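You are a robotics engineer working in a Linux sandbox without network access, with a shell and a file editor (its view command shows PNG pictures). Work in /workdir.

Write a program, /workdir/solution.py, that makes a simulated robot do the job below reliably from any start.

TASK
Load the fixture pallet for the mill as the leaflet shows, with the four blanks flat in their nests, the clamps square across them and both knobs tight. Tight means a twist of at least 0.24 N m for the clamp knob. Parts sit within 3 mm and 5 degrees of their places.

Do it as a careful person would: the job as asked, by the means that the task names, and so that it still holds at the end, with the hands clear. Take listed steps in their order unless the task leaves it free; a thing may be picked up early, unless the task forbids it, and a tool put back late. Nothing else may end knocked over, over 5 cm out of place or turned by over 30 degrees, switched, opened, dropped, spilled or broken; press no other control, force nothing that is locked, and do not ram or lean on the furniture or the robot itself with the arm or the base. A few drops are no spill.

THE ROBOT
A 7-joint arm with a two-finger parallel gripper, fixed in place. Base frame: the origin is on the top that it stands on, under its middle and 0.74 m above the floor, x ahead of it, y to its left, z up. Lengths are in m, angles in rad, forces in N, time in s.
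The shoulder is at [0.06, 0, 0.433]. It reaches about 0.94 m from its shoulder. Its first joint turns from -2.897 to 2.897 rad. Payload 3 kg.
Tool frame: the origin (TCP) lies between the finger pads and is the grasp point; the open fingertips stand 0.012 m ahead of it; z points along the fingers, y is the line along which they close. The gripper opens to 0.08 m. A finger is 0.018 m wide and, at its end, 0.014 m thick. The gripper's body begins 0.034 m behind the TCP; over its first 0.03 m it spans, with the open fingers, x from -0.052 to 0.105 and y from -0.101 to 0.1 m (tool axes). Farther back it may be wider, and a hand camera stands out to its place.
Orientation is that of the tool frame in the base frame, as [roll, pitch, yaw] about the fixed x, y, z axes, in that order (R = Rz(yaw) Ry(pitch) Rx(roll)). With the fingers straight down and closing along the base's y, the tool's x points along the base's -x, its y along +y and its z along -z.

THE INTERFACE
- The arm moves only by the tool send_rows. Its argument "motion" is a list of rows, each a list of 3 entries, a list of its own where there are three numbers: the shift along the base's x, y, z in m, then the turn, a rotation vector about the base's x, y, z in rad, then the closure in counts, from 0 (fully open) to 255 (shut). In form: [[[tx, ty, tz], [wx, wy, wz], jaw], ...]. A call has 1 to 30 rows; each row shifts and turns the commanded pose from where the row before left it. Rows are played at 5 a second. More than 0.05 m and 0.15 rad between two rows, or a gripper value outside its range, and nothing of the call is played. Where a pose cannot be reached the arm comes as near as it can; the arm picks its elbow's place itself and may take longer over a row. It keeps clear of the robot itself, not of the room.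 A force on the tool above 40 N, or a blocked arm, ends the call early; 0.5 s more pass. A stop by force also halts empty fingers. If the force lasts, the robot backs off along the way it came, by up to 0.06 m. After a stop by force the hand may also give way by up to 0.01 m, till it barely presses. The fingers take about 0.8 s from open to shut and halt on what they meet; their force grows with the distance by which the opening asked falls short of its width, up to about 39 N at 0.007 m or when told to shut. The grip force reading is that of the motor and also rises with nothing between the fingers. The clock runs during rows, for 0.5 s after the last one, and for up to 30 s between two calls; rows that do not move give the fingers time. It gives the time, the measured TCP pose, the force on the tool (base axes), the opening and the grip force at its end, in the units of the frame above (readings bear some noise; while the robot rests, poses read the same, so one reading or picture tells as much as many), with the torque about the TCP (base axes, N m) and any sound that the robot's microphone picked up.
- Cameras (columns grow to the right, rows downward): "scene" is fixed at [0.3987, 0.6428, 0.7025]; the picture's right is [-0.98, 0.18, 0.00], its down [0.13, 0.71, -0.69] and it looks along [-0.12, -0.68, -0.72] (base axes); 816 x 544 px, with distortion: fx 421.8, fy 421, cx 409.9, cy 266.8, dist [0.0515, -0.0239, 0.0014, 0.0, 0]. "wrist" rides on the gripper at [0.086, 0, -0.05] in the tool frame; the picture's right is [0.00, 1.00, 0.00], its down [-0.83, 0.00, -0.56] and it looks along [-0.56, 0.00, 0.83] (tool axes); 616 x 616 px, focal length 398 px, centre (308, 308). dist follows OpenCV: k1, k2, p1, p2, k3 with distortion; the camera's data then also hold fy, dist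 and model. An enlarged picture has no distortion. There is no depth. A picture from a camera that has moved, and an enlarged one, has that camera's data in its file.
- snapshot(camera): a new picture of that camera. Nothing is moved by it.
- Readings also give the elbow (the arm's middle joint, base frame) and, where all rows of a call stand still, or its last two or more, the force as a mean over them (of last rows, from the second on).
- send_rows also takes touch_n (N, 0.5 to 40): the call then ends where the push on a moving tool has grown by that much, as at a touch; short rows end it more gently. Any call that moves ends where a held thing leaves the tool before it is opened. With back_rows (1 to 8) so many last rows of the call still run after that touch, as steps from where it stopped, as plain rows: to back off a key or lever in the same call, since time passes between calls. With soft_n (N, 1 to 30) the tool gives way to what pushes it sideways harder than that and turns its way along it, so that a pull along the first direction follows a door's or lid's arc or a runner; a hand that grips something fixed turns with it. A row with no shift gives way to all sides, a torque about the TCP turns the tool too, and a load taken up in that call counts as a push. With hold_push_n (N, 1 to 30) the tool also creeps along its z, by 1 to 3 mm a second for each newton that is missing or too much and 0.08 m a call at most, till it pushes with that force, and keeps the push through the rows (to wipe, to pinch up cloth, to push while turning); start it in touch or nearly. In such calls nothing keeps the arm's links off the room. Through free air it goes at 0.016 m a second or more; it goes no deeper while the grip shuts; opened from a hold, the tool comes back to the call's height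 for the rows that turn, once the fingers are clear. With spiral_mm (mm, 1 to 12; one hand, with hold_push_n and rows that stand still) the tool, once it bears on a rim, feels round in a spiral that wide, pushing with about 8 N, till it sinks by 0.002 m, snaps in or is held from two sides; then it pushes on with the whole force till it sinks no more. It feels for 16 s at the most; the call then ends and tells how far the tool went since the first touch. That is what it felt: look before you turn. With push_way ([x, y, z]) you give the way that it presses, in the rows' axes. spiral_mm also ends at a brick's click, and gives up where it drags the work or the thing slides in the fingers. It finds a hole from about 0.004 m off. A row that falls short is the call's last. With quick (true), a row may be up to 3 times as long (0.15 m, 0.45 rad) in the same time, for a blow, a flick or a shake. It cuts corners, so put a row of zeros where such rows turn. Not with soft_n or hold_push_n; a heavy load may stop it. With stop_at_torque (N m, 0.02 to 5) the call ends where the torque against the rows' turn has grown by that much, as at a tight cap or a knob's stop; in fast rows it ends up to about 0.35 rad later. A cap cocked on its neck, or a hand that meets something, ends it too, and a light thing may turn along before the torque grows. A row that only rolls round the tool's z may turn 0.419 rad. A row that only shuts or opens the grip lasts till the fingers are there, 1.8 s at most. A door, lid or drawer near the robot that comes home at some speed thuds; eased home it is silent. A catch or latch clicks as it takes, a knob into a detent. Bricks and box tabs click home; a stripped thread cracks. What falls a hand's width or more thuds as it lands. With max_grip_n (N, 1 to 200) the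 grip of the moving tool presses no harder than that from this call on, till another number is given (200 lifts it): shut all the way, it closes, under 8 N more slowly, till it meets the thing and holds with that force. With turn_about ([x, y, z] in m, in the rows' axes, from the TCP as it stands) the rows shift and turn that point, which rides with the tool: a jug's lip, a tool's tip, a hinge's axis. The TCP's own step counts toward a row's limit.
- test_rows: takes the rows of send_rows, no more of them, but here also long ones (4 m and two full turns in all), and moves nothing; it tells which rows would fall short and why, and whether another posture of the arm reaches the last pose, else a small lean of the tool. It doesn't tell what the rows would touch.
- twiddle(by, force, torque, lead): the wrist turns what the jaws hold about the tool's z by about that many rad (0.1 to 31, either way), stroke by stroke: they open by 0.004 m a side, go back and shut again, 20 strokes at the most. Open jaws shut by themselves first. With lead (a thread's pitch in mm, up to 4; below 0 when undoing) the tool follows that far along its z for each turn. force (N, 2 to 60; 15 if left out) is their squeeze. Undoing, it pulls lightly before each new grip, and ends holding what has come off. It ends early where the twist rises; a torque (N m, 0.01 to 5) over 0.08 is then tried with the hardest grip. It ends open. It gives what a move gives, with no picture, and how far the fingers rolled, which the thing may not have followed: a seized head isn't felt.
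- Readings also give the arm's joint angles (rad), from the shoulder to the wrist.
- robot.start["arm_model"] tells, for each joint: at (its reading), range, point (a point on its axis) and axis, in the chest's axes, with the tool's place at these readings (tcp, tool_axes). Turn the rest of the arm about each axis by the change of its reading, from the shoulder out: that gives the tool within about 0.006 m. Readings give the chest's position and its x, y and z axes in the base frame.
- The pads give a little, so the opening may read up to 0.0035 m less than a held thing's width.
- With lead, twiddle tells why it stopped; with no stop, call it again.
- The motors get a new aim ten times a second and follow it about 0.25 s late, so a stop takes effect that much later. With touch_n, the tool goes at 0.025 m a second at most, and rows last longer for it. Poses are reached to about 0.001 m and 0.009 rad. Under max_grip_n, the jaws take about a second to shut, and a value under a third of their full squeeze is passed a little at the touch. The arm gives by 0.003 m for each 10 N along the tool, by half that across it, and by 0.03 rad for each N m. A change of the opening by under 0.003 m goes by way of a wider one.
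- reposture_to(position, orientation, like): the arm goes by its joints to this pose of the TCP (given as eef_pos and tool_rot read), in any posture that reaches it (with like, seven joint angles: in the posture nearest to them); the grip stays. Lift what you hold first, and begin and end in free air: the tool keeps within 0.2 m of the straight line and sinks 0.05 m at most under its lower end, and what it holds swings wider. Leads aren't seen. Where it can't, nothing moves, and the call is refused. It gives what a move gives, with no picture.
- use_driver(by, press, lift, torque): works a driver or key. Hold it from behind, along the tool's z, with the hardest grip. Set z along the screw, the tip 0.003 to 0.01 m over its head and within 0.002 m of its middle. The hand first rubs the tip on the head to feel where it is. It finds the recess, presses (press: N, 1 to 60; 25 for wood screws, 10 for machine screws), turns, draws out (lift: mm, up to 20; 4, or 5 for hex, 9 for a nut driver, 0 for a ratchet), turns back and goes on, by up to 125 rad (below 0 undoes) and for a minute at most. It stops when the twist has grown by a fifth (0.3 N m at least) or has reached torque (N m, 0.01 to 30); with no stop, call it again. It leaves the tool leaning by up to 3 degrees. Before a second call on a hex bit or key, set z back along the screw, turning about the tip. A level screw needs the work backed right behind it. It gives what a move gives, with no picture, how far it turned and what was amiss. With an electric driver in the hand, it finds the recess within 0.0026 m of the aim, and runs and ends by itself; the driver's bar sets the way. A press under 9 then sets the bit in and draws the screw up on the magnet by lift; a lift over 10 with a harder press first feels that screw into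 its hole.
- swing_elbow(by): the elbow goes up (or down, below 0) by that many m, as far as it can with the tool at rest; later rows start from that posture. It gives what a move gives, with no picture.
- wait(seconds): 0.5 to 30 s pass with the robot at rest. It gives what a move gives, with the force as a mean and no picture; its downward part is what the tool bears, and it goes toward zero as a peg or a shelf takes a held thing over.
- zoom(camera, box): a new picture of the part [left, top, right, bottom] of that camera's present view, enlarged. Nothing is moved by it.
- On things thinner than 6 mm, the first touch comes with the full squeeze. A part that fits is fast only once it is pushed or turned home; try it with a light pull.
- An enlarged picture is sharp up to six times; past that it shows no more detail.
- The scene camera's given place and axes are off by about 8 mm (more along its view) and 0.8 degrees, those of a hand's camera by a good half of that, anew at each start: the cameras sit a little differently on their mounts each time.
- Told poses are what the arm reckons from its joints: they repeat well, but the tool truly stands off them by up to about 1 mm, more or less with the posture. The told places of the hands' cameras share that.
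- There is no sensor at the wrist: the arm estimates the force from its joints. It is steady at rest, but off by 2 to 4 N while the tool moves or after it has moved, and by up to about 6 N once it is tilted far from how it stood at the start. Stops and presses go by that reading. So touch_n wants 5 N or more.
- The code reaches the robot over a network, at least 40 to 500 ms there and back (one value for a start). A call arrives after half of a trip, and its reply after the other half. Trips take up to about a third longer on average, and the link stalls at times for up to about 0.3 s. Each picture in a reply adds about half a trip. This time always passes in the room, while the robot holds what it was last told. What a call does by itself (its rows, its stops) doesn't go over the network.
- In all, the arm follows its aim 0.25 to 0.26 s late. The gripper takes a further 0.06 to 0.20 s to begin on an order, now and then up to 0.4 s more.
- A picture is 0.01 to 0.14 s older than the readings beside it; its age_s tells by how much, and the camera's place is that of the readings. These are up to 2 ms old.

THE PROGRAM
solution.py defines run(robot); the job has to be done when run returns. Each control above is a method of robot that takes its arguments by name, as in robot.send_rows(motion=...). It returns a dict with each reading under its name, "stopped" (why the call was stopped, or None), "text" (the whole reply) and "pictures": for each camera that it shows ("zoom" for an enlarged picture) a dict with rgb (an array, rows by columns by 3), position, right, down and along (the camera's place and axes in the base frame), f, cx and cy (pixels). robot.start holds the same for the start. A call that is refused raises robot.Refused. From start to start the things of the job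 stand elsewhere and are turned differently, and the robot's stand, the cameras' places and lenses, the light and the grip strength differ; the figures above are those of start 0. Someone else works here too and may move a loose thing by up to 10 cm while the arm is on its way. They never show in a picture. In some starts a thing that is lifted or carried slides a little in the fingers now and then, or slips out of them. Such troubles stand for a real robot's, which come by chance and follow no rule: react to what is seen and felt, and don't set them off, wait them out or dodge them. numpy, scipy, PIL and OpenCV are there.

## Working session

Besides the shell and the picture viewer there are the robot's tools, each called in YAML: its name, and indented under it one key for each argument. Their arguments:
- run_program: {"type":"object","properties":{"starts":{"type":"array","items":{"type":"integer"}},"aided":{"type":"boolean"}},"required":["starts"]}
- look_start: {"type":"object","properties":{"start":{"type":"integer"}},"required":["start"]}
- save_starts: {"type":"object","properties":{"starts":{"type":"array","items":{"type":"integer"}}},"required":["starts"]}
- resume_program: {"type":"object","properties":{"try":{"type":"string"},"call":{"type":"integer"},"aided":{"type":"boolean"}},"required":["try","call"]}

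Start 0 reads:
t: 0.0
eef_pos: [0.2143, 0.451, 0.3448]
tool_rot: [3.141, 0.0, -3.142]
ft_force: [0.0, 0.0, 0.0]
moment: [0.0, 0.0, 0.0]
grip_width: 0.08
finger_force: 0.1
joint angles: [1.189, -0.093, 0.052, 2.419, 0.007, 0.815, 1.237]
elbow: [0.0762, 0.0499, 0.7549]
chest position: [-0.0001, 0.0, 0.4331]
chest axes: [[1.0, -0.0002, 0.0], [0.0002, 1.0, 0.0], [0.0, 0.0, 1.0]]
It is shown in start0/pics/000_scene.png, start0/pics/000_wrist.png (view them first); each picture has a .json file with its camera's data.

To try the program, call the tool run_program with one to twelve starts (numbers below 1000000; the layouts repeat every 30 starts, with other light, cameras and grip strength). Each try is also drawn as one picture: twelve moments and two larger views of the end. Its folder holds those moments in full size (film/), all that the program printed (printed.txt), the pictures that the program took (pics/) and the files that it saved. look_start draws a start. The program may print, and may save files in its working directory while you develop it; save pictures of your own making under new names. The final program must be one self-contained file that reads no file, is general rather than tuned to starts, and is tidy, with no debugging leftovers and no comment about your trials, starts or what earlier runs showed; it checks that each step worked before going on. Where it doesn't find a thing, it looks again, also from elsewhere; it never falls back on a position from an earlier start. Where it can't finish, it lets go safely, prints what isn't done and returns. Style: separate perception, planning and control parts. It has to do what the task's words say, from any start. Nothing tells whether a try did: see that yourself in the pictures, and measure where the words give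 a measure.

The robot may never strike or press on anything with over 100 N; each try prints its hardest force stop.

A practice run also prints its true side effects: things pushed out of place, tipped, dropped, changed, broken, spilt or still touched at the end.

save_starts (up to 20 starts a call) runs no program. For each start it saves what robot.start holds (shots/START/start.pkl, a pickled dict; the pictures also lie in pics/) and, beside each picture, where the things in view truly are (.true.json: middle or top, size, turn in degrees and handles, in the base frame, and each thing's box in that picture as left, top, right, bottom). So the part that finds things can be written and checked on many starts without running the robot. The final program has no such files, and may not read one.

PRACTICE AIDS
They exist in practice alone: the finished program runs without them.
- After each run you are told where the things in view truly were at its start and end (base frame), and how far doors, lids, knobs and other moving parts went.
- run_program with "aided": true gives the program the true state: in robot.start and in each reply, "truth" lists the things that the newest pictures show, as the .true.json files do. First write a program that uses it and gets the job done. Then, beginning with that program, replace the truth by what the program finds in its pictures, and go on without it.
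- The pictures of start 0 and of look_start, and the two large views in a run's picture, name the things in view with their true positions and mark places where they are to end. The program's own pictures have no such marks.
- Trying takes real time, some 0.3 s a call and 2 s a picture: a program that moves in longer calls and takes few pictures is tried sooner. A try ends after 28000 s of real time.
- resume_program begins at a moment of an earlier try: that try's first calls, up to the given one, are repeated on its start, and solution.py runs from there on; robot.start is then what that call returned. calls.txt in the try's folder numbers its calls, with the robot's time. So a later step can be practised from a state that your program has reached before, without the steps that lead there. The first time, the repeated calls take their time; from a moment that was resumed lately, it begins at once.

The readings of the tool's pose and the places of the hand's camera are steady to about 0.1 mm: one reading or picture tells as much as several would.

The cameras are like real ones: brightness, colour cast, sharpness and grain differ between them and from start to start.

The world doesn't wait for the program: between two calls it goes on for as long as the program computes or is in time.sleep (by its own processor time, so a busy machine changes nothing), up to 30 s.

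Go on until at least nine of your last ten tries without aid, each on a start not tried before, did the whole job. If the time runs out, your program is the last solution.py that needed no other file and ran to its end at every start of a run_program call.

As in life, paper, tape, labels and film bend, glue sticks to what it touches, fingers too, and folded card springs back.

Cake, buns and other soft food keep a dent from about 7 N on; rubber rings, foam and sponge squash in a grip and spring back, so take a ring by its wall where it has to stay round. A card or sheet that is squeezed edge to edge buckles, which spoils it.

```bash
cd /workdir; ls -laR . | head -50; cat start0/pics/*.json; nproc; free -g; python3 -V
```

```text
.:
total 16
drwxr-xr-x  4 agent agent 4096 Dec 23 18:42 .
drwxr-xr-x 22 root  root  4096 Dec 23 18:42 ..
drwxr-xr-x  2 agent agent 4096 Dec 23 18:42 pics
drwxr-xr-x  3 agent agent 4096 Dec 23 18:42 start0

./pics:
total 8
drwxr-xr-x 2 agent agent 4096 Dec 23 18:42 .
drwxr-xr-x 4 agent agent 4096 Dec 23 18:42 ..

./start0:
total 12
drwxr-xr-x 3 agent agent 4096 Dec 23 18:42 .
drwxr-xr-x 4 agent agent 4096 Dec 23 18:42 ..
drwxr-xr-x 2 agent agent 4096 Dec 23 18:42 pics

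./start0/pics:
total 1092
drwxr-xr-x 2 agent agent   4096 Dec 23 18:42 .
drwxr-xr-x 3 agent agent   4096 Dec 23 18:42 ..
-rw-r--r-- 1 agent agent    271 Jan  1  1970 000_scene.json
-rw-r--r-- 1 agent agent 574510 Jan  1  1970 000_scene.png
-rw-r--r-- 1 agent agent    196 Jan  1  1970 000_wrist.json
-rw-r--r-- 1 agent agent 523984 Jan  1  1970 000_wrist.png
{"position": [0.3987, 0.6428, 0.7025], "right": [-0.9842, 0.177, 0.0], "down": [0.128, 0.7117, -0.6908], "along": [-0.1223, -0.6799, -0.7231], "f": 421.8, "cx": 409.9, "cy": 266.8, "fy": 421.0, "dist": [0.0515, -0.0239, 0.0014, 0.0, 0], "model": "radial", "age_s": 0.033}{"position": [0.1288, 0.4504, 0.3947], "right": [-0.0006, 1.0, 0.0017], "down": [0.8274, -0.0005, 0.5617], "along": [0.5617, 0.0018, -0.8274], "f": 398.1, "cx": 308.0, "cy": 308.0, "age_s": 0.029}2
               total        used        free      shared  buff/cache   available
Mem:               3           0           3           0           0           3
Swap:              0           0           0
Python 3.13.15
```

View /workdir/start0/pics/000_scene.png

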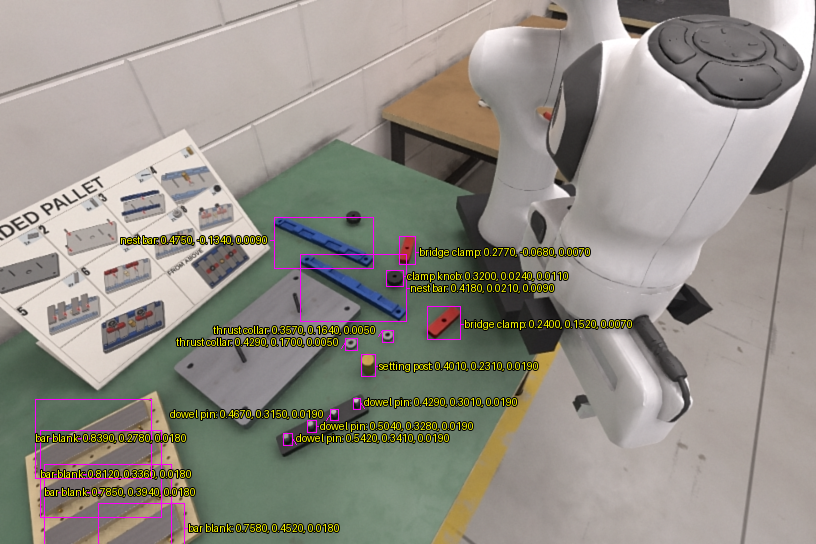

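View /workdir/start0/pics/000_wrist.png

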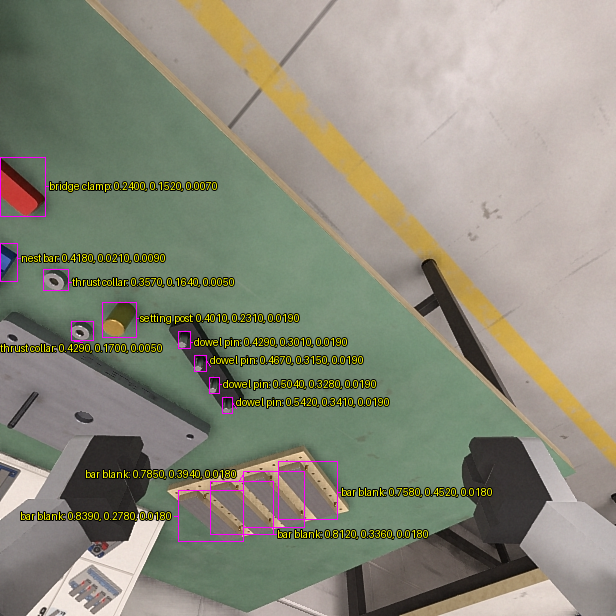

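```bash
cd /workdir; cat > solution.py <<'E'
import numpy as np
from PIL import Image
def run(robot):
    s=robot.start
    print({k:v for k,v in s.items() if k!='pictures'})
    print(dir(robot))
    for i,b in enumerate([[0,120,270,400],[0,200,136,336],[60,150,196,286],[130,130,266,266],[30,260,166,396],[130,200,266,336],[160,250,380,440],[260,190,480,380]]):
        r=robot.zoom(camera='scene',box=b)
        print({k:v for k,v in r.items() if k!='pictures'})
        p=r['pictures']['zoom']
        print({k:v for k,v in p.items() if k!='rgb'},p['rgb'].shape)
E
```

```text
(no output)
```

run_program:
  starts: [0]
  aided: true

```text
start 0: the program ran to its end; ended at 1 s after 8 calls; force stops 0; side effects: none; picture: runs/001_start0/film.png
truly, at the start (base frame, m): nest bar middle [0.418, 0.021, 0.009], turned -45.0 degrees; nest bar middle [0.475, -0.134, 0.009], turned 139.0 degrees; bar blank middle [0.758, 0.452, 0.018], turned -155.0 degrees; bar blank middle [0.785, 0.394, 0.018], turned -155.0 degrees; bar blank middle [0.812, 0.336, 0.018], turned -155.0 degrees; bar blank middle [0.839, 0.278, 0.018], turned -155.0 degrees; dowel pin middle [0.542, 0.341, 0.019], turned -161.0 degrees; dowel pin middle [0.504, 0.328, 0.019], turned -161.0 degrees; dowel pin middle [0.467, 0.315, 0.019], turned -161.0 degrees; dowel pin middle [0.429, 0.301, 0.019], turned -161.0 degrees; setting post middle [0.401, 0.231, 0.019], turned -112.0 degrees; bridge clamp middle [0.24, 0.152, 0.007], turned -144.0 degrees; thrust collar middle [0.429, 0.17, 0.005], turned -150.0 degrees; bridge clamp middle [0.277, -0.068, 0.007], turned -112.0 degrees; thrust collar middle [0.357, 0.164, 0.005], turned -143.0 degrees; clamp knob middle [0.32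, 0.024, 0.011], turned -163.0 degrees
truly, at the end (base frame, m): nest bar middle [0.418, 0.021, 0.009], turned -45.0 degrees; nest bar middle [0.475, -0.134, 0.009], turned 139.0 degrees; bar blank middle [0.758, 0.452, 0.018], turned -155.0 degrees; bar blank middle [0.785, 0.394, 0.018], turned -155.0 degrees; bar blank middle [0.812, 0.336, 0.018], turned -155.0 degrees; bar blank middle [0.839, 0.278, 0.018], turned -155.0 degrees; dowel pin middle [0.542, 0.341, 0.019], turned -161.0 degrees; dowel pin middle [0.504, 0.328, 0.019], turned -161.0 degrees; dowel pin middle [0.467, 0.315, 0.019], turned -161.0 degrees; dowel pin middle [0.429, 0.301, 0.019], turned -161.0 degrees; setting post middle [0.401, 0.231, 0.019], turned -112.0 degrees; bridge clamp middle [0.24, 0.152, 0.007], turned -144.0 degrees; thrust collar middle [0.429, 0.17, 0.005], turned -150.0 degrees; bridge clamp middle [0.277, -0.068, 0.007], turned -112.0 degrees; thrust collar middle [0.357, 0.164, 0.005], turned -143.0 degrees; clamp knob middle [0.32, 0.024, 0.011], turned -163.0 degrees
r', 'centre': [0.418, 0.021, 0.009], 'size': [0.282, 0.025, 0.018], 'yaw': -45.0, 'tilt': 0, 'foot_top_z': [0.0, 0.018]}, {'name': 'nest bar', 'centre': [0.475, -0.134, 0.009], 'size': [0.282, 0.025, 0.018], 'yaw': 139.0, 'tilt': 0, 'foot_top_z': [0.0, 0.018]}, {'name': 'bar blank', 'centre': [0.758, 0.452, 0.018], 'size': [0.15, 0.038, 0.012], 'yaw': -155.0, 'tilt': 0, 'foot_top_z': [0.012, 0.024]}, {'name': 'bar blank', 'centre': [0.785, 0.394, 0.018], 'size': [0.15, 0.038, 0.012], 'yaw': -155.0, 'tilt': 0, 'foot_top_z': [0.012, 0.024]}, {'name': 'bar blank', 'centre': [0.812, 0.336, 0.018], 'size': [0.15, 0.038, 0.012], 'yaw': -155.0, 'tilt': 0, 'foot_top_z': [0.012, 0.024]}, {'name': 'bar blank',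 'centre': [0.839, 0.278, 0.018], 'size': [0.15, 0.038, 0.012], 'yaw': -155.0, 'tilt': 0, 'foot_top_z': [0.012, 0.024]}, {'name': 'dowel pin', 'centre': [0.542, 0.341, 0.019], 'size': [0.01, 0.01, 0.028], 'yaw': -161.0, 'tilt': 0, 'foot_top_z': [0.005, 0.033]}, {'name': 'dowel pin', 'centre': [0.504, 0.328, 0.019], 'size': [0.01, 0.01, 0.028], 'yaw': -161.0, 'tilt': 0, 'foot_top_z': [0.005, 0.033]}, {'name': 'dowel pin', 'centre': [0.467, 0.315, 0.019], 'size': [0.01, 0.01, 0.028], 'yaw': -161.0, 'tilt': 0, 'foot_top_z': [0.005, 0.033]}, {'name': 'dowel pin', 'centre': [0.429, 0.301, 0.019], 'size': [0.01, 0.01, 0.028], 'yaw': -161.0, 'tilt': 0, 'foot_top_z': [0.005, 0.033]}, {'name': 'setting post', 'centre': [0.401, 0.231, 0.019], 'size': [0.024, 0.024, 0.038], 'yaw': -112.0, 'tilt': 0, 'foot_top_z': [0.0, 0.038]}, {'name': 'bridge clamp', 'centre': [0.24, 0.152, 0.007], 'size': [0.08, 0.024, 0.014], 'yaw': -144.0, 'tilt': 0, 'foot_top_z': [0.0, 0.014]}, {'name': 'thrust collar', 'centre': [0.429, 0.17, 0.005], 'size': [0.022, 0.021, 0.01], 'yaw': -150.0, 'tilt': 0, 'foot_top_z': [0.0, 0.01]}, {'name': 'bridge clamp', 'centre': [0.277, -0.068, 0.007], 'size': [0.08, 0.024, 0.014], 'yaw': -112.0, 'tilt': 0, 'foot_top_z': [0.0, 0.014]}, {'name': 'thrust collar', 'centre': [0.357, 0.164, 0.005], 'size': [0.022, 0.021, 0.01], 'yaw': -143.0, 'tilt': 0, 'foot_top_z': [0.0, 0.01]}, {'name': 'clamp knob', 'centre': [0.32, 0.024, 0.011], 'size': [0.036, 0.034, 0.022], 'yaw': -163.0, 'tilt': 0, 'foot_top_z': [0.0, 0.022]}]}
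{'position': array([0.3987, 0.6428, 0.7025]), 'right': array([-0.9842,  0.177 ,  0.    ]), 'down': array([ 0.128 ,  0.7117, -0.6908]), 'along': array([-0.1223, -0.6799, -0.7231]), 'f': 1205.0, 'cx': 520.7, 'cy': 219.4, 'age_s': 0.021} (542, 816, 3)
```

save_starts:
  starts: [0,1,2,3,4,5,6,7,8,9,10,11,12,13,14,15,16,17,18,19]

```text
shots/0: start.pkl, pics/000_scene.true.json, pics/000_wrist.true.json
shots/1: start.pkl, pics/000_scene.true.json, pics/000_wrist.true.json
shots/2: start.pkl, pics/000_scene.true.json, pics/000_wrist.true.json
shots/3: start.pkl, pics/000_scene.true.json, pics/000_wrist.true.json
shots/4: start.pkl, pics/000_scene.true.json, pics/000_wrist.true.json
shots/5: start.pkl, pics/000_scene.true.json, pics/000_wrist.true.json
shots/6: start.pkl, pics/000_scene.true.json, pics/000_wrist.true.json
shots/7: start.pkl, pics/000_scene.true.json, pics/000_wrist.true.json
shots/8: start.pkl, pics/000_scene.true.json, pics/000_wrist.true.json
shots/9: start.pkl, pics/000_scene.true.json, pics/000_wrist.true.json
shots/10: start.pkl, pics/000_scene.true.json, pics/000_wrist.true.json
shots/11: start.pkl, pics/000_scene.true.json, pics/000_wrist.true.json
shots/12: start.pkl, pics/000_scene.true.json, pics/000_wrist.true.json
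shots/13: start.pkl, pics/000_scene.true.json, pics/000_wrist.true.json
shots/14: start.pkl, pics/000_scene.true.json, pics/000_wrist.true.json
shots/15: start.pkl, pics/000_scene.true.json, pics/000_wrist.true.json
shots/16: start.pkl, pics/000_scene.true.json, pics/000_wrist.true.json
shots/17: start.pkl, pics/000_scene.true.json, pics/000_wrist.true.json
shots/18: start.pkl, pics/000_scene.true.json, pics/000_wrist.true.json
shots/19: start.pkl, pics/000_scene.true.json, pics/000_wrist.true.json
```

```bash
cd /workdir; ls -R runs/001_start0 shots/1; head -c 3500 runs/001_start0/printed.txt; echo; cat shots/1/pics/000_scene.true.json
```

```text
runs/001_start0:
calls.txt
film
film.png
pics
printed.txt
solution.py

runs/001_start0/film:
00_0s.png
01_0s.png
02_0s.png
03_0s.png
04_0s.png
05_0s.png
06_1s.png
07_1s.png
08_1s.png
09_1s.png
10_1s.png
11_1s.png

runs/001_start0/pics:
000_scene.json
000_scene.png
000_wrist.json
000_wrist.png
001_zoom.json
001_zoom.png
002_zoom.json
002_zoom.png
003_zoom.json
003_zoom.png
004_zoom.json
004_zoom.png
005_zoom.json
005_zoom.png
006_zoom.json
006_zoom.png
007_zoom.json
007_zoom.png
008_zoom.json
008_zoom.png

shots/1:
pics
start.pkl

shots/1/pics:
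000_scene.json
000_scene.png
000_scene.true.json
000_wrist.json
000_wrist.png
000_wrist.true.json
{'stopped': None, 'text': 't: 0.0\neef_pos: [0.2143, 0.451, 0.3448]\ntool_rot: [3.141, 0.0, -3.142]\nft_force: [0.0, 0.0, 0.0]\nmoment: [0.0, 0.0, 0.0]\ngrip_width: 0.08\nfinger_force: 0.1\njoint angles: [1.189, -0.093, 0.052, 2.419, 0.007, 0.815, 1.237]\nelbow: [0.0762, 0.0499, 0.7549]\nchest position: [-0.0001, 0.0, 0.4331]\nchest axes: [[1.0, -0.0002, 0.0], [0.0002, 1.0, 0.0], [0.0, 0.0, 1.0]]', 't': 0.0, 'eef_pos': [0.2143, 0.451, 0.3448], 'tool_rot': [3.141, 0.0, -3.142], 'ft_force': [0.0, 0.0, 0.0], 'moment': [0.0, 0.0, 0.0], 'grip_width': 0.08, 'finger_force': 0.1, 'joint angles': [1.189, -0.093, 0.052, 2.419, 0.007, 0.815, 1.237], 'elbow': [0.0762, 0.0499, 0.7549], 'chest position': [-0.0001, 0.0, 0.4331], 'chest axes': [[1.0, -0.0002, 0.0], [0.0002, 1.0, 0.0], [0.0, 0.0, 1.0]], 'truth': [{'name': 'nest bar', 'centre': [0.418, 0.021, 0.009], 'size': [0.282, 0.025, 0.018], 'yaw': -45.0, 'tilt': 0, 'foot_top_z': [0.0, 0.018]}, {'name': 'nest bar', 'centre': [0.475, -0.134, 0.009], 'size': [0.282, 0.025, 0.018], 'yaw': 139.0, 'tilt': 0, 'foot_top_z': [0.0, 0.018]}, {'name': 'bar blank', 'centre': [0.758, 0.452, 0.018], 'size': [0.15, 0.038, 0.012], 'yaw': -155.0, 'tilt': 0, 'foot_top_z': [0.012, 0.024]}, {'name': 'bar blank', 'centre': [0.785, 0.394, 0.018], 'size': [0.15, 0.038, 0.012], 'yaw': -155.0, 'tilt': 0, 'foot_top_z': [0.012, 0.024]}, {'name': 'bar blank', 'centre': [0.812, 0.336, 0.018], 'size': [0.15, 0.038, 0.012], 'yaw': -155.0, 'tilt': 0, 'foot_top_z': [0.012, 0.024]}, {'name': 'bar blank', 'centre': [0.839, 0.278, 0.018], 'size': [0.15, 0.038, 0.012], 'yaw': -155.0, 'tilt': 0, 'foot_top_z': [0.012, 0.024]}, {'name': 'dowel pin', 'centre': [0.542, 0.341, 0.019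], 'size': [0.01, 0.01, 0.028], 'yaw': -161.0, 'tilt': 0, 'foot_top_z': [0.005, 0.033]}, {'name': 'dowel pin', 'centre': [0.504, 0.328, 0.019], 'size': [0.01, 0.01, 0.028], 'yaw': -161.0, 'tilt': 0, 'foot_top_z': [0.005, 0.033]}, {'name': 'dowel pin', 'centre': [0.467, 0.315, 0.019], 'size': [0.01, 0.01, 0.028], 'yaw': -161.0, 'tilt': 0, 'foot_top_z': [0.005, 0.033]}, {'name': 'dowel pin', 'centre': [0.429, 0.301, 0.019], 'size': [0.01, 0.01, 0.028], 'yaw': -161.0, 'tilt': 0, 'foot_top_z': [0.005, 0.033]}, {'name': 'setting post', 'centre': [0.401, 0.231, 0.019], 'size': [0.024, 0.024, 0.038], 'yaw': -112.0, 'tilt': 0, 'foot_top_z': [0.0, 0.038]}, {'name': 'bridge clamp', 'centre': [0.24, 0.152, 0.007], 'size': [0.08, 0.024, 0.014], 'yaw': -144.0, 'tilt': 0, 'foot_top_z': [0.0, 0.014]}, {'name': 'thrust collar', 'centre': [0.429, 0.17, 0.005], 'size': [0.022, 0.021, 0.01], 'yaw': -150.0, 'tilt': 0, 'foot_top_z': [0.0, 0.01]}, {'name': 'bridge clamp', 'centre': [0.277, -0.068, 0.007], 'size': [0.08, 0.024, 0.014], 'yaw': -112.0, 'tilt': 0, 'foot_top_z': [0.0, 0.014]}, {'name': 'thrust collar', 'centre': [0.357, 0.164, 0.005], 'size': [0.022, 0.021, 0.01], 'yaw': -143.0, 'tilt': 0, 'foot_top_z': [0.0, 0.01]}, {'name': 'clamp knob', 'centre': [0.32, 0.024, 0.011], 'size': [0.036, 0.034, 0.022], 'yaw': -163.0, 'tilt': 0, 'foot_top_z': [0.0, 0.022]}], 'arm_model': {'at': [1.18892, -0.09303, 0.05253, 2.41972, 0.00698, 0.81507, 1.23691], 'range': [[-2.86234, 2.86234], [-1.72788, 1.72788], [-2.86234, 2.86234], [0.10472, 3.03687], [-2.86234, 2.86234], [-0.57596, 3.12414], [-3.64774, 2.07694]], 'point': [[0.06, 0.0, 0.0], [0.06, 0.0, 0.0], [0.0491, -0.0272, 0.3147], [0.0756, 0.0505, 0.3223], [0.1853, 0.3681, 0.1189], [0.1853, 0.3681, 0.1189], [0.2142, 0.4512, 0.0119]], 'ax
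{"time_s": 0.0, "things": [{"name": "nest bar", "centre": [0.375, 0.034, 0.009], "size": [0.282, 0.025, 0.018], "yaw": -40.0, "tilt": 0, "foot_top_z": [0.0, 0.018], "box": [397, 260, 497, 326]}, {"name": "nest bar", "centre": [0.388, -0.056, 0.009], "size": [0.282, 0.025, 0.018], "yaw": 135.0, "tilt": 0, "foot_top_z": [0.0, 0.018], "box": [398, 239, 483, 298]}, {"name": "bar blank", "centre": [0.655, 0.487, 0.018], "size": [0.15, 0.038, 0.012], "yaw": -138.0, "tilt": 0, "foot_top_z": [0.012, 0.024], "box": [153, 452, 287, 552]}, {"name": "bar blank", "centre": [0.698, 0.44, 0.018], "size": [0.15, 0.038, 0.012], "yaw": -138.0, "tilt": 0, "foot_top_z": [0.012, 0.024], "box": [146, 418, 271, 516]}, {"name": "bar blank", "centre": [0.741, 0.393, 0.018], "size": [0.15, 0.038, 0.012], "yaw": -138.0, "tilt": 0, "foot_top_z": [0.012, 0.024], "box": [139, 389, 256, 474]}, {"name": "bar blank", "centre": [0.784, 0.346, 0.018], "size": [0.15, 0.038, 0.012], "yaw": -138.0, "tilt": 0, "foot_top_z": [0.012, 0.024], "box": [134, 364, 244, 438]}, {"name": "dowel pin", "centre": [0.559, 0.37, 0.019], "size": [0.01, 0.01, 0.028], "yaw": -117.0, "tilt": 0, "foot_top_z": [0.005, 0.033], "box": [318, 412, 328, 426]}, {"name": "dowel pin", "centre": [0.541, 0.334, 0.019], "size": [0.01, 0.01, 0.028], "yaw": -117.0, "tilt": 0, "foot_top_z": [0.005, 0.033], "box": [337, 392, 344, 405]}, {"name": "dowel pin", "centre": [0.522, 0.298, 0.019], "size": [0.01, 0.01, 0.028], "yaw": -117.0, "tilt": 0, "foot_top_z": [0.005, 0.033], "box": [352, 374, 359, 386]}, {"name": "dowel pin", "centre": [0.504, 0.263, 0.019], "size": [0.01, 0.01, 0.028], "yaw": -117.0, "tilt": 0, "foot_top_z": [0.005, 0.033], "box": [366, 357, 373, 369]}, {"name": "setting post", "centre": [0.436, 0.248, 0.019], "size": [0.024, 0.024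, 0.038], "yaw": -161.0, "tilt": 0, "foot_top_z": [0.0, 0.038], "box": [402, 348, 415, 372]}, {"name": "bridge clamp", "centre": [0.186, 0.051, 0.007], "size": [0.08, 0.024, 0.014], "yaw": -105.0, "tilt": 0, "foot_top_z": [0.0, 0.014], "box": [519, 285, 534, 314]}, {"name": "thrust collar", "centre": [0.375, 0.182, 0.005], "size": [0.022, 0.021, 0.01], "yaw": -139.0, "tilt": 0, "foot_top_z": [0.0, 0.01], "box": [436, 334, 447, 345]}, {"name": "bridge clamp", "centre": [0.233, -0.017, 0.007], "size": [0.08, 0.024, 0.014], "yaw": -139.0, "tilt": 0, "foot_top_z": [0.0, 0.014], "box": [487, 268, 515, 289]}, {"name": "thrust collar", "centre": [0.429, 0.187, 0.005], "size": [0.022, 0.021, 0.01], "yaw": -153.0, "tilt": 0, "foot_top_z": [0.0, 0.01], "box": [408, 334, 420, 345]}, {"name": "clamp knob", "centre": [0.342, -0.116, 0.011], "size": [0.036, 0.034, 0.022], "yaw": -173.0, "tilt": 0, "foot_top_z": [0.0, 0.022], "box": [447, 244, 462, 256]}]}
```

View /workdir/runs/001_start0/pics/001_zoom.png

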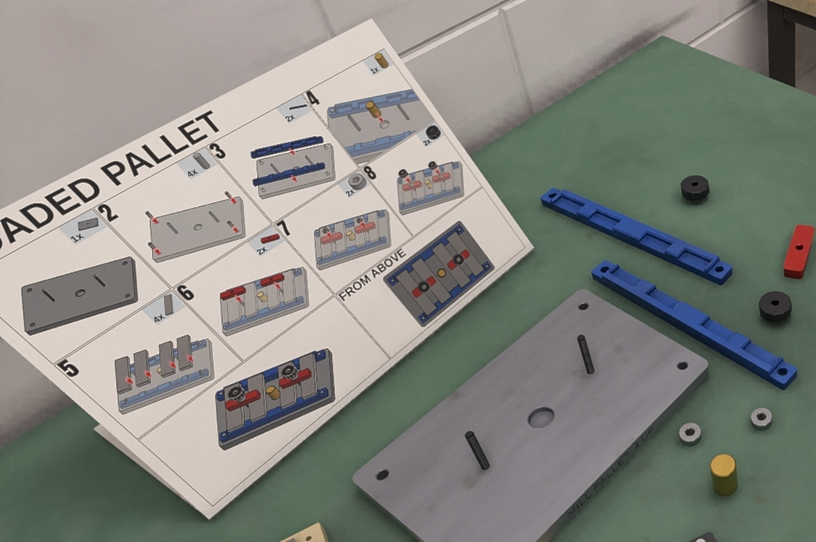

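View /workdir/runs/001_start0/pics/008_zoom.png

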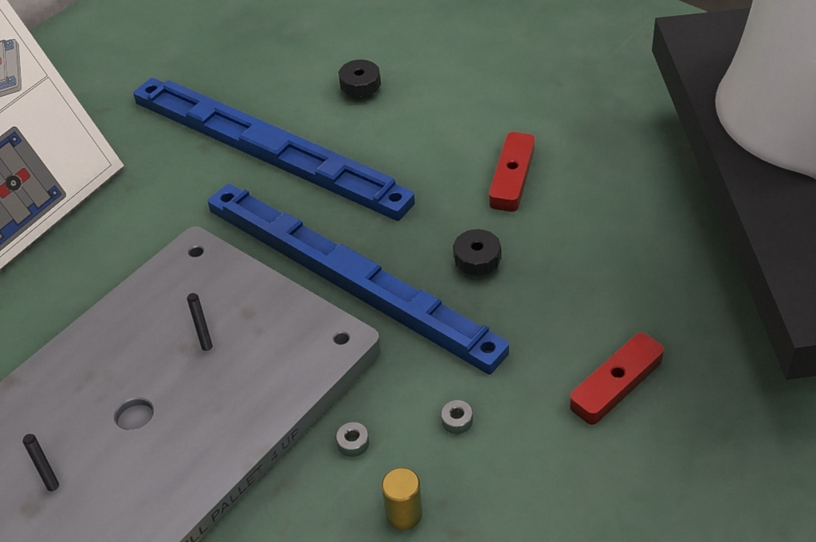

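View /workdir/runs/001_start0/pics/007_zoom.png

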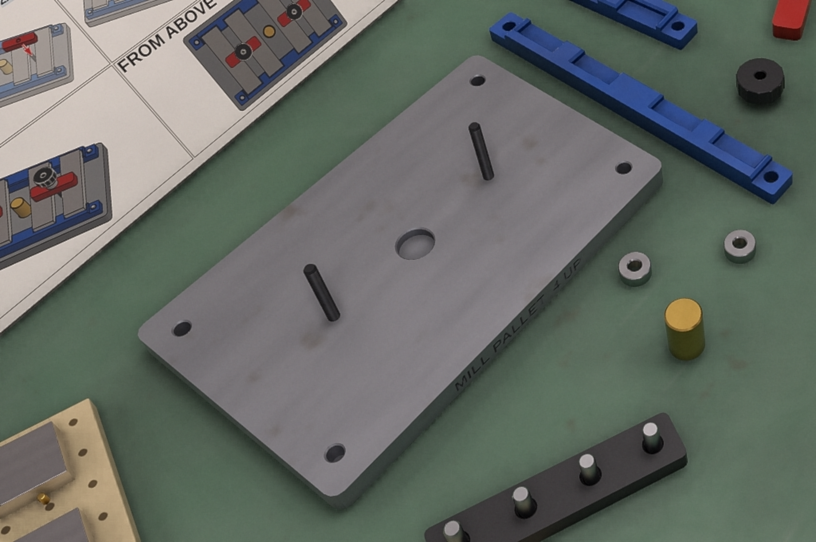

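View /workdir/runs/001_start0/film.png

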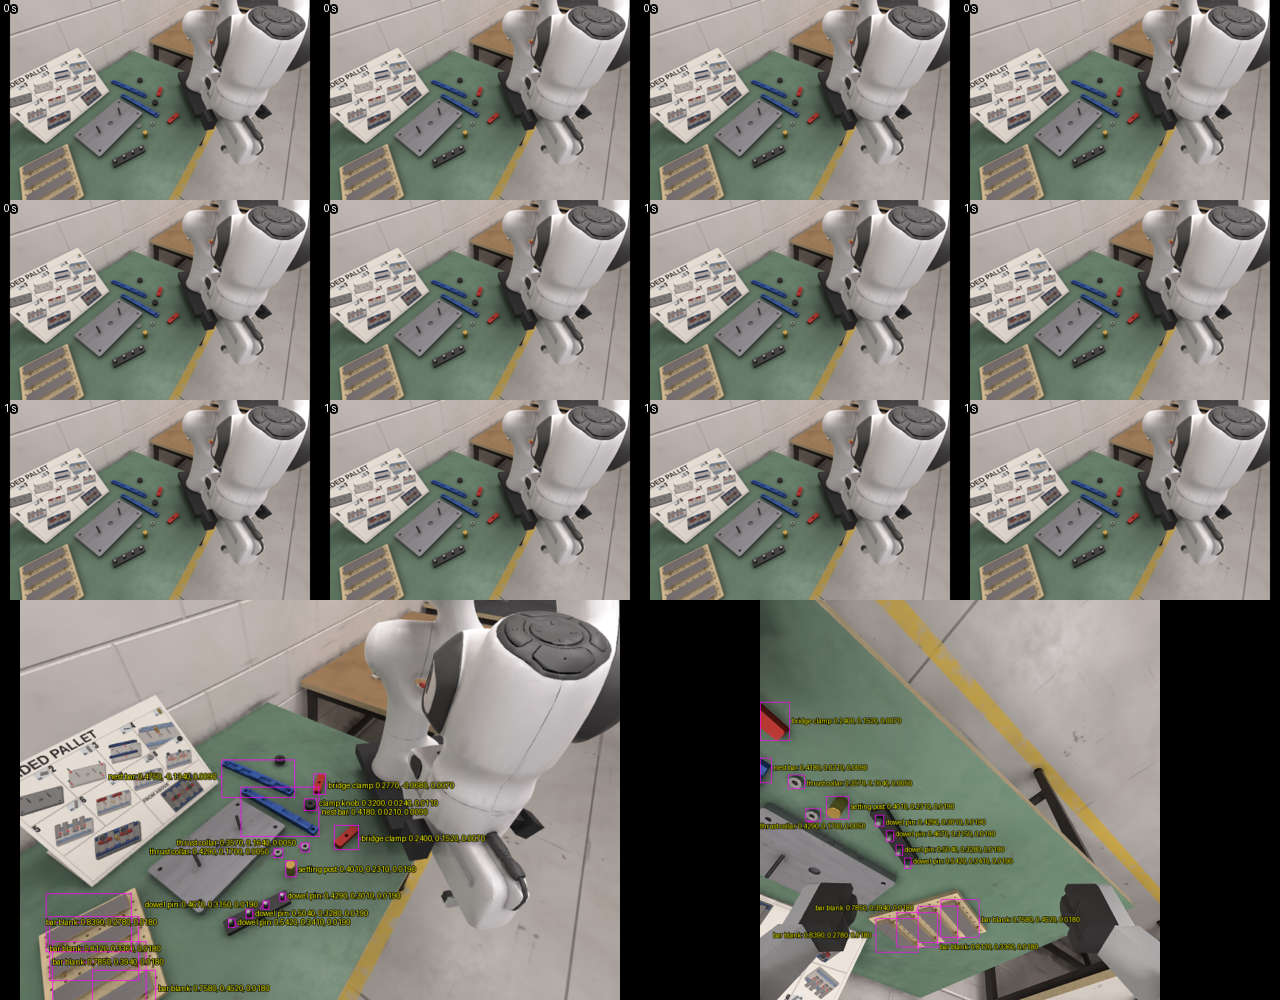

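```bash
cd /workdir; python3 -c "
from PIL import Image
import json
for k in range(2):
    W=Image.new('RGB',(816*3*2//3,544*3*2//3+0))
    for i in range(9):
        im=Image.open(f'shots/{k*9+i+1}/pics/000_scene.png').resize((544,362))
        W.paste(im,((i%3)*544,(i//3)*362))
    W.save(f'm{k}.png')
W=Image.new('RGB',(1632,1632))
for i,n in enumerate([2,3,4,5]):
    im=Image.open(f'runs/001_start0/pics/00{n+1}_zoom.png');print(im.size)
    W.paste(im,((i%2)*816,(i//2)*816))
W.save('m2.png')
import pickle
for i in range(20):
    s=pickle.load(open(f'shots/{i}/start.pkl','rb'))
    p=s['pictures']['scene'];w=s['pictures']['wrist']
    print(i,s['eef_pos'],s['tool_rot'],s['chest position'],p['position'],p['along'],p['f'],p['rgb'].shape,w['f'],w['position']-s['eef_pos'],w['along'])
"
```

```text
(816, 542)
(816, 542)
(816, 542)
(816, 542)
0 [0.2143, 0.451, 0.3448] [3.141, 0.0, -3.142] [-0.0001, 0.0, 0.4331] [0.3987 0.6428 0.7025] [-0.1223 -0.6799 -0.7231] 421.8 (544, 816, 3) 398.1 [-0.0855 -0.0006  0.0499] [ 0.5617  0.0018 -0.8274]
1 [0.4816, 0.0583, 0.3076] [-3.142, 0.0, -3.141] [-0.0, -0.0002, 0.4329] [0.4006 0.6417 0.5435] [ 0.0563 -0.7848 -0.6171] 345.1 (544, 816, 3) 398.1 [-0.085   0.0008  0.0498] [ 5.634e-01 -2.000e-04 -8.263e-01]
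2 [0.4261, -0.2668, 0.2806] [3.141, 0.0, -3.142] [0.0001, 0.0001, 0.433] [0.2236 0.4943 0.702 ] [ 0.3365 -0.5499 -0.7644] 345.4 (544, 816, 3) 398.1 [-0.086  -0.001   0.0494] [ 0.5619 -0.0014 -0.8273]
3 [0.3268, 0.2945, 0.3126] [-3.14, 0.0, -3.14] [-0.0001, -0.0001, 0.433] [0.0539 0.6417 0.5449] [ 0.3725 -0.7938 -0.4808] 376.0 (544, 816, 3) 398.1 [-0.0863 -0.0007  0.0497] [ 0.562  -0.002  -0.8272]
4 [0.3599, 0.3345, 0.3363] [-3.14, 0.0, 3.142] [-0.0002, 0.0, 0.433] [0.2245 0.6425 0.5442] [ 0.4255 -0.7186 -0.5501] 405.9 (544, 816, 3) 398.1 [-0.0862 -0.0006  0.0499] [ 0.5616 -0.0009 -0.8274]
5 [0.4598, -0.1548, 0.3439] [-3.141, 0.0, -3.14] [0.0001, 0.0001, 0.4331] [ 0.0508 -0.4909  0.545 ] [ 0.0773  0.8692 -0.4883] 379.7 (544, 816, 3) 398.1 [-0.0871  0.0002  0.0498] [ 5.605e-01  7.000e-04 -8.282e-01]
6 [0.5082, 0.2177, 0.2907] [3.141, 0.0, -3.142] [0.0001, 0.0001, 0.4328] [0.2251 0.6435 0.5437] [ 0.4888 -0.6227 -0.611 ] 402.8 (544, 816, 3) 398.1 [-0.0851  0.0002  0.05  ] [ 5.616e-01 -8.000e-04 -8.274e-01]
7 [0.4966, -0.1066, 0.3336] [-3.142, 0.0, -3.138] [0.0002, -0.0001, 0.4328] [ 0.227  -0.4943  0.5448] [ 0.6664  0.5486 -0.5049] 323.0 (544, 816, 3) 398.1 [-0.0857 -0.0009  0.0496] [ 0.5615  0.002  -0.8275]
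8 [0.3129, 0.3303, 0.3007] [-3.141, 0.002, -3.142] [-0.0001, 0.0002, 0.4331] [ 0.2261 -0.4936  0.5443] [ 0.5748  0.6074 -0.5484] 344.2 (544, 816, 3) 398.1 [-0.0837 -0.0012  0.0463] [ 0.5644  0.001  -0.8255]
9 [0.3337, 0.3447, 0.2681] [3.142, 0.0, -3.14] [0.0002, -0.0002, 0.433] [ 0.0492 -0.4925  0.7028] [-0.0754  0.7188 -0.6911] 330.3 (544, 816, 3) 398.1 [-0.0854 -0.0003  0.0497] [ 5.626e-01 -5.000e-04 -8.267e-01]
10 [0.4832, 0.1214, 0.3197] [3.141, -0.002, 3.141] [-0.0, -0.0, 0.4329] [0.0558 0.646  0.7023] [ 0.559  -0.3847 -0.7345] 348.9 (544, 816, 3) 398.1 [-0.0859 -0.0009  0.0499] [ 5.611e-01 -5.000e-04 -8.278e-01]
11 [0.482, -0.0562, 0.311] [-3.141, 0.0, 3.142] [0.0002, -0.0001, 0.433] [0.2227 0.6425 0.7021] [ 0.2344 -0.6649 -0.7092] 389.4 (544, 816, 3) 398.1 [-0.0859 -0.0008  0.0497] [ 0.5628  0.     -0.8266]
12 [0.4766, 0.0339, 0.3148] [3.141, 0.0, 3.142] [0.0002, 0.0003, 0.4329] [ 0.0528 -0.4936  0.7022] [ 0.2604  0.6102 -0.7482] 421.7 (544, 816, 3) 398.1 [-0.0852  0.0009  0.0493] [ 5.621e-01  4.000e-04 -8.272e-01]
13 [0.4909, -0.2029, 0.2868] [-3.141, 0.0, -3.141] [-0.0002, 0.0001, 0.4329] [0.4049 0.6437 0.5433] [ 0.4712 -0.5958 -0.6504] 347.5 (544, 816, 3) 398.1 [-8.68e-02  1.00e-04  5.00e-02] [ 5.619e-01 -4.000e-04 -8.272e-01]
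14 [0.463, -0.1448, 0.3247] [-3.141, 0.0, -3.141] [0.0001, 0.0001, 0.4328] [0.224  0.6414 0.5455] [ 0.3784 -0.8207 -0.4282] 330.8 (544, 816, 3) 398.1 [-0.0872 -0.0002  0.0497] [ 0.5625 -0.0018 -0.8269]
15 [0.4477, 0.1174, 0.2593] [-3.142, 0.0, -3.141] [0.0, -0.0001, 0.4329] [0.0526 0.6428 0.5429] [ 0.2503 -0.6901 -0.679 ] 337.8 (544, 816, 3) 398.1 [-0.0863  0.0008  0.0498] [ 5.604e-01  7.000e-04 -8.282e-01]
16 [0.4741, -0.0721, 0.2844] [3.141, -0.001, -3.141] [-0.0001, -0.0, 0.4331] [0.0574 0.4952 0.5443] [ 0.7025 -0.457  -0.5456] 390.9 (544, 816, 3) 398.1 [-0.0845  0.0001  0.0494] [ 0.5627  0.0012 -0.8267]
17 [0.2896, 0.3231, 0.3214] [3.14, 0.0, 3.14] [-0.0001, 0.0002, 0.4329] [0.4019 0.6421 0.5435] [ 0.1806 -0.7601 -0.6242] 416.3 (544, 816, 3) 398.1 [-0.087   0.0006  0.0496] [ 5.619e-01  6.000e-04 -8.272e-01]
18 [0.2444, 0.3316, 0.3491] [-3.141, 0.0, 3.141] [-0.0002, -0.0, 0.4331] [0.3979 0.4939 0.5417] [-0.2011 -0.5779 -0.7909] 305.0 (544, 816, 3) 398.1 [-0.0854  0.0005  0.0497] [ 0.5613 -0.0014 -0.8276]
19 [0.4754, 0.0982, 0.3427] [3.141, 0.0, -3.142] [0.0, 0.0001, 0.4331] [0.3996 0.6428 0.7024] [-0.0343 -0.6877 -0.7252] 364.8 (544, 816, 3) 398.1 [-0.0867  0.0011  0.0498] [ 0.5618  0.001  -0.8273]
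```

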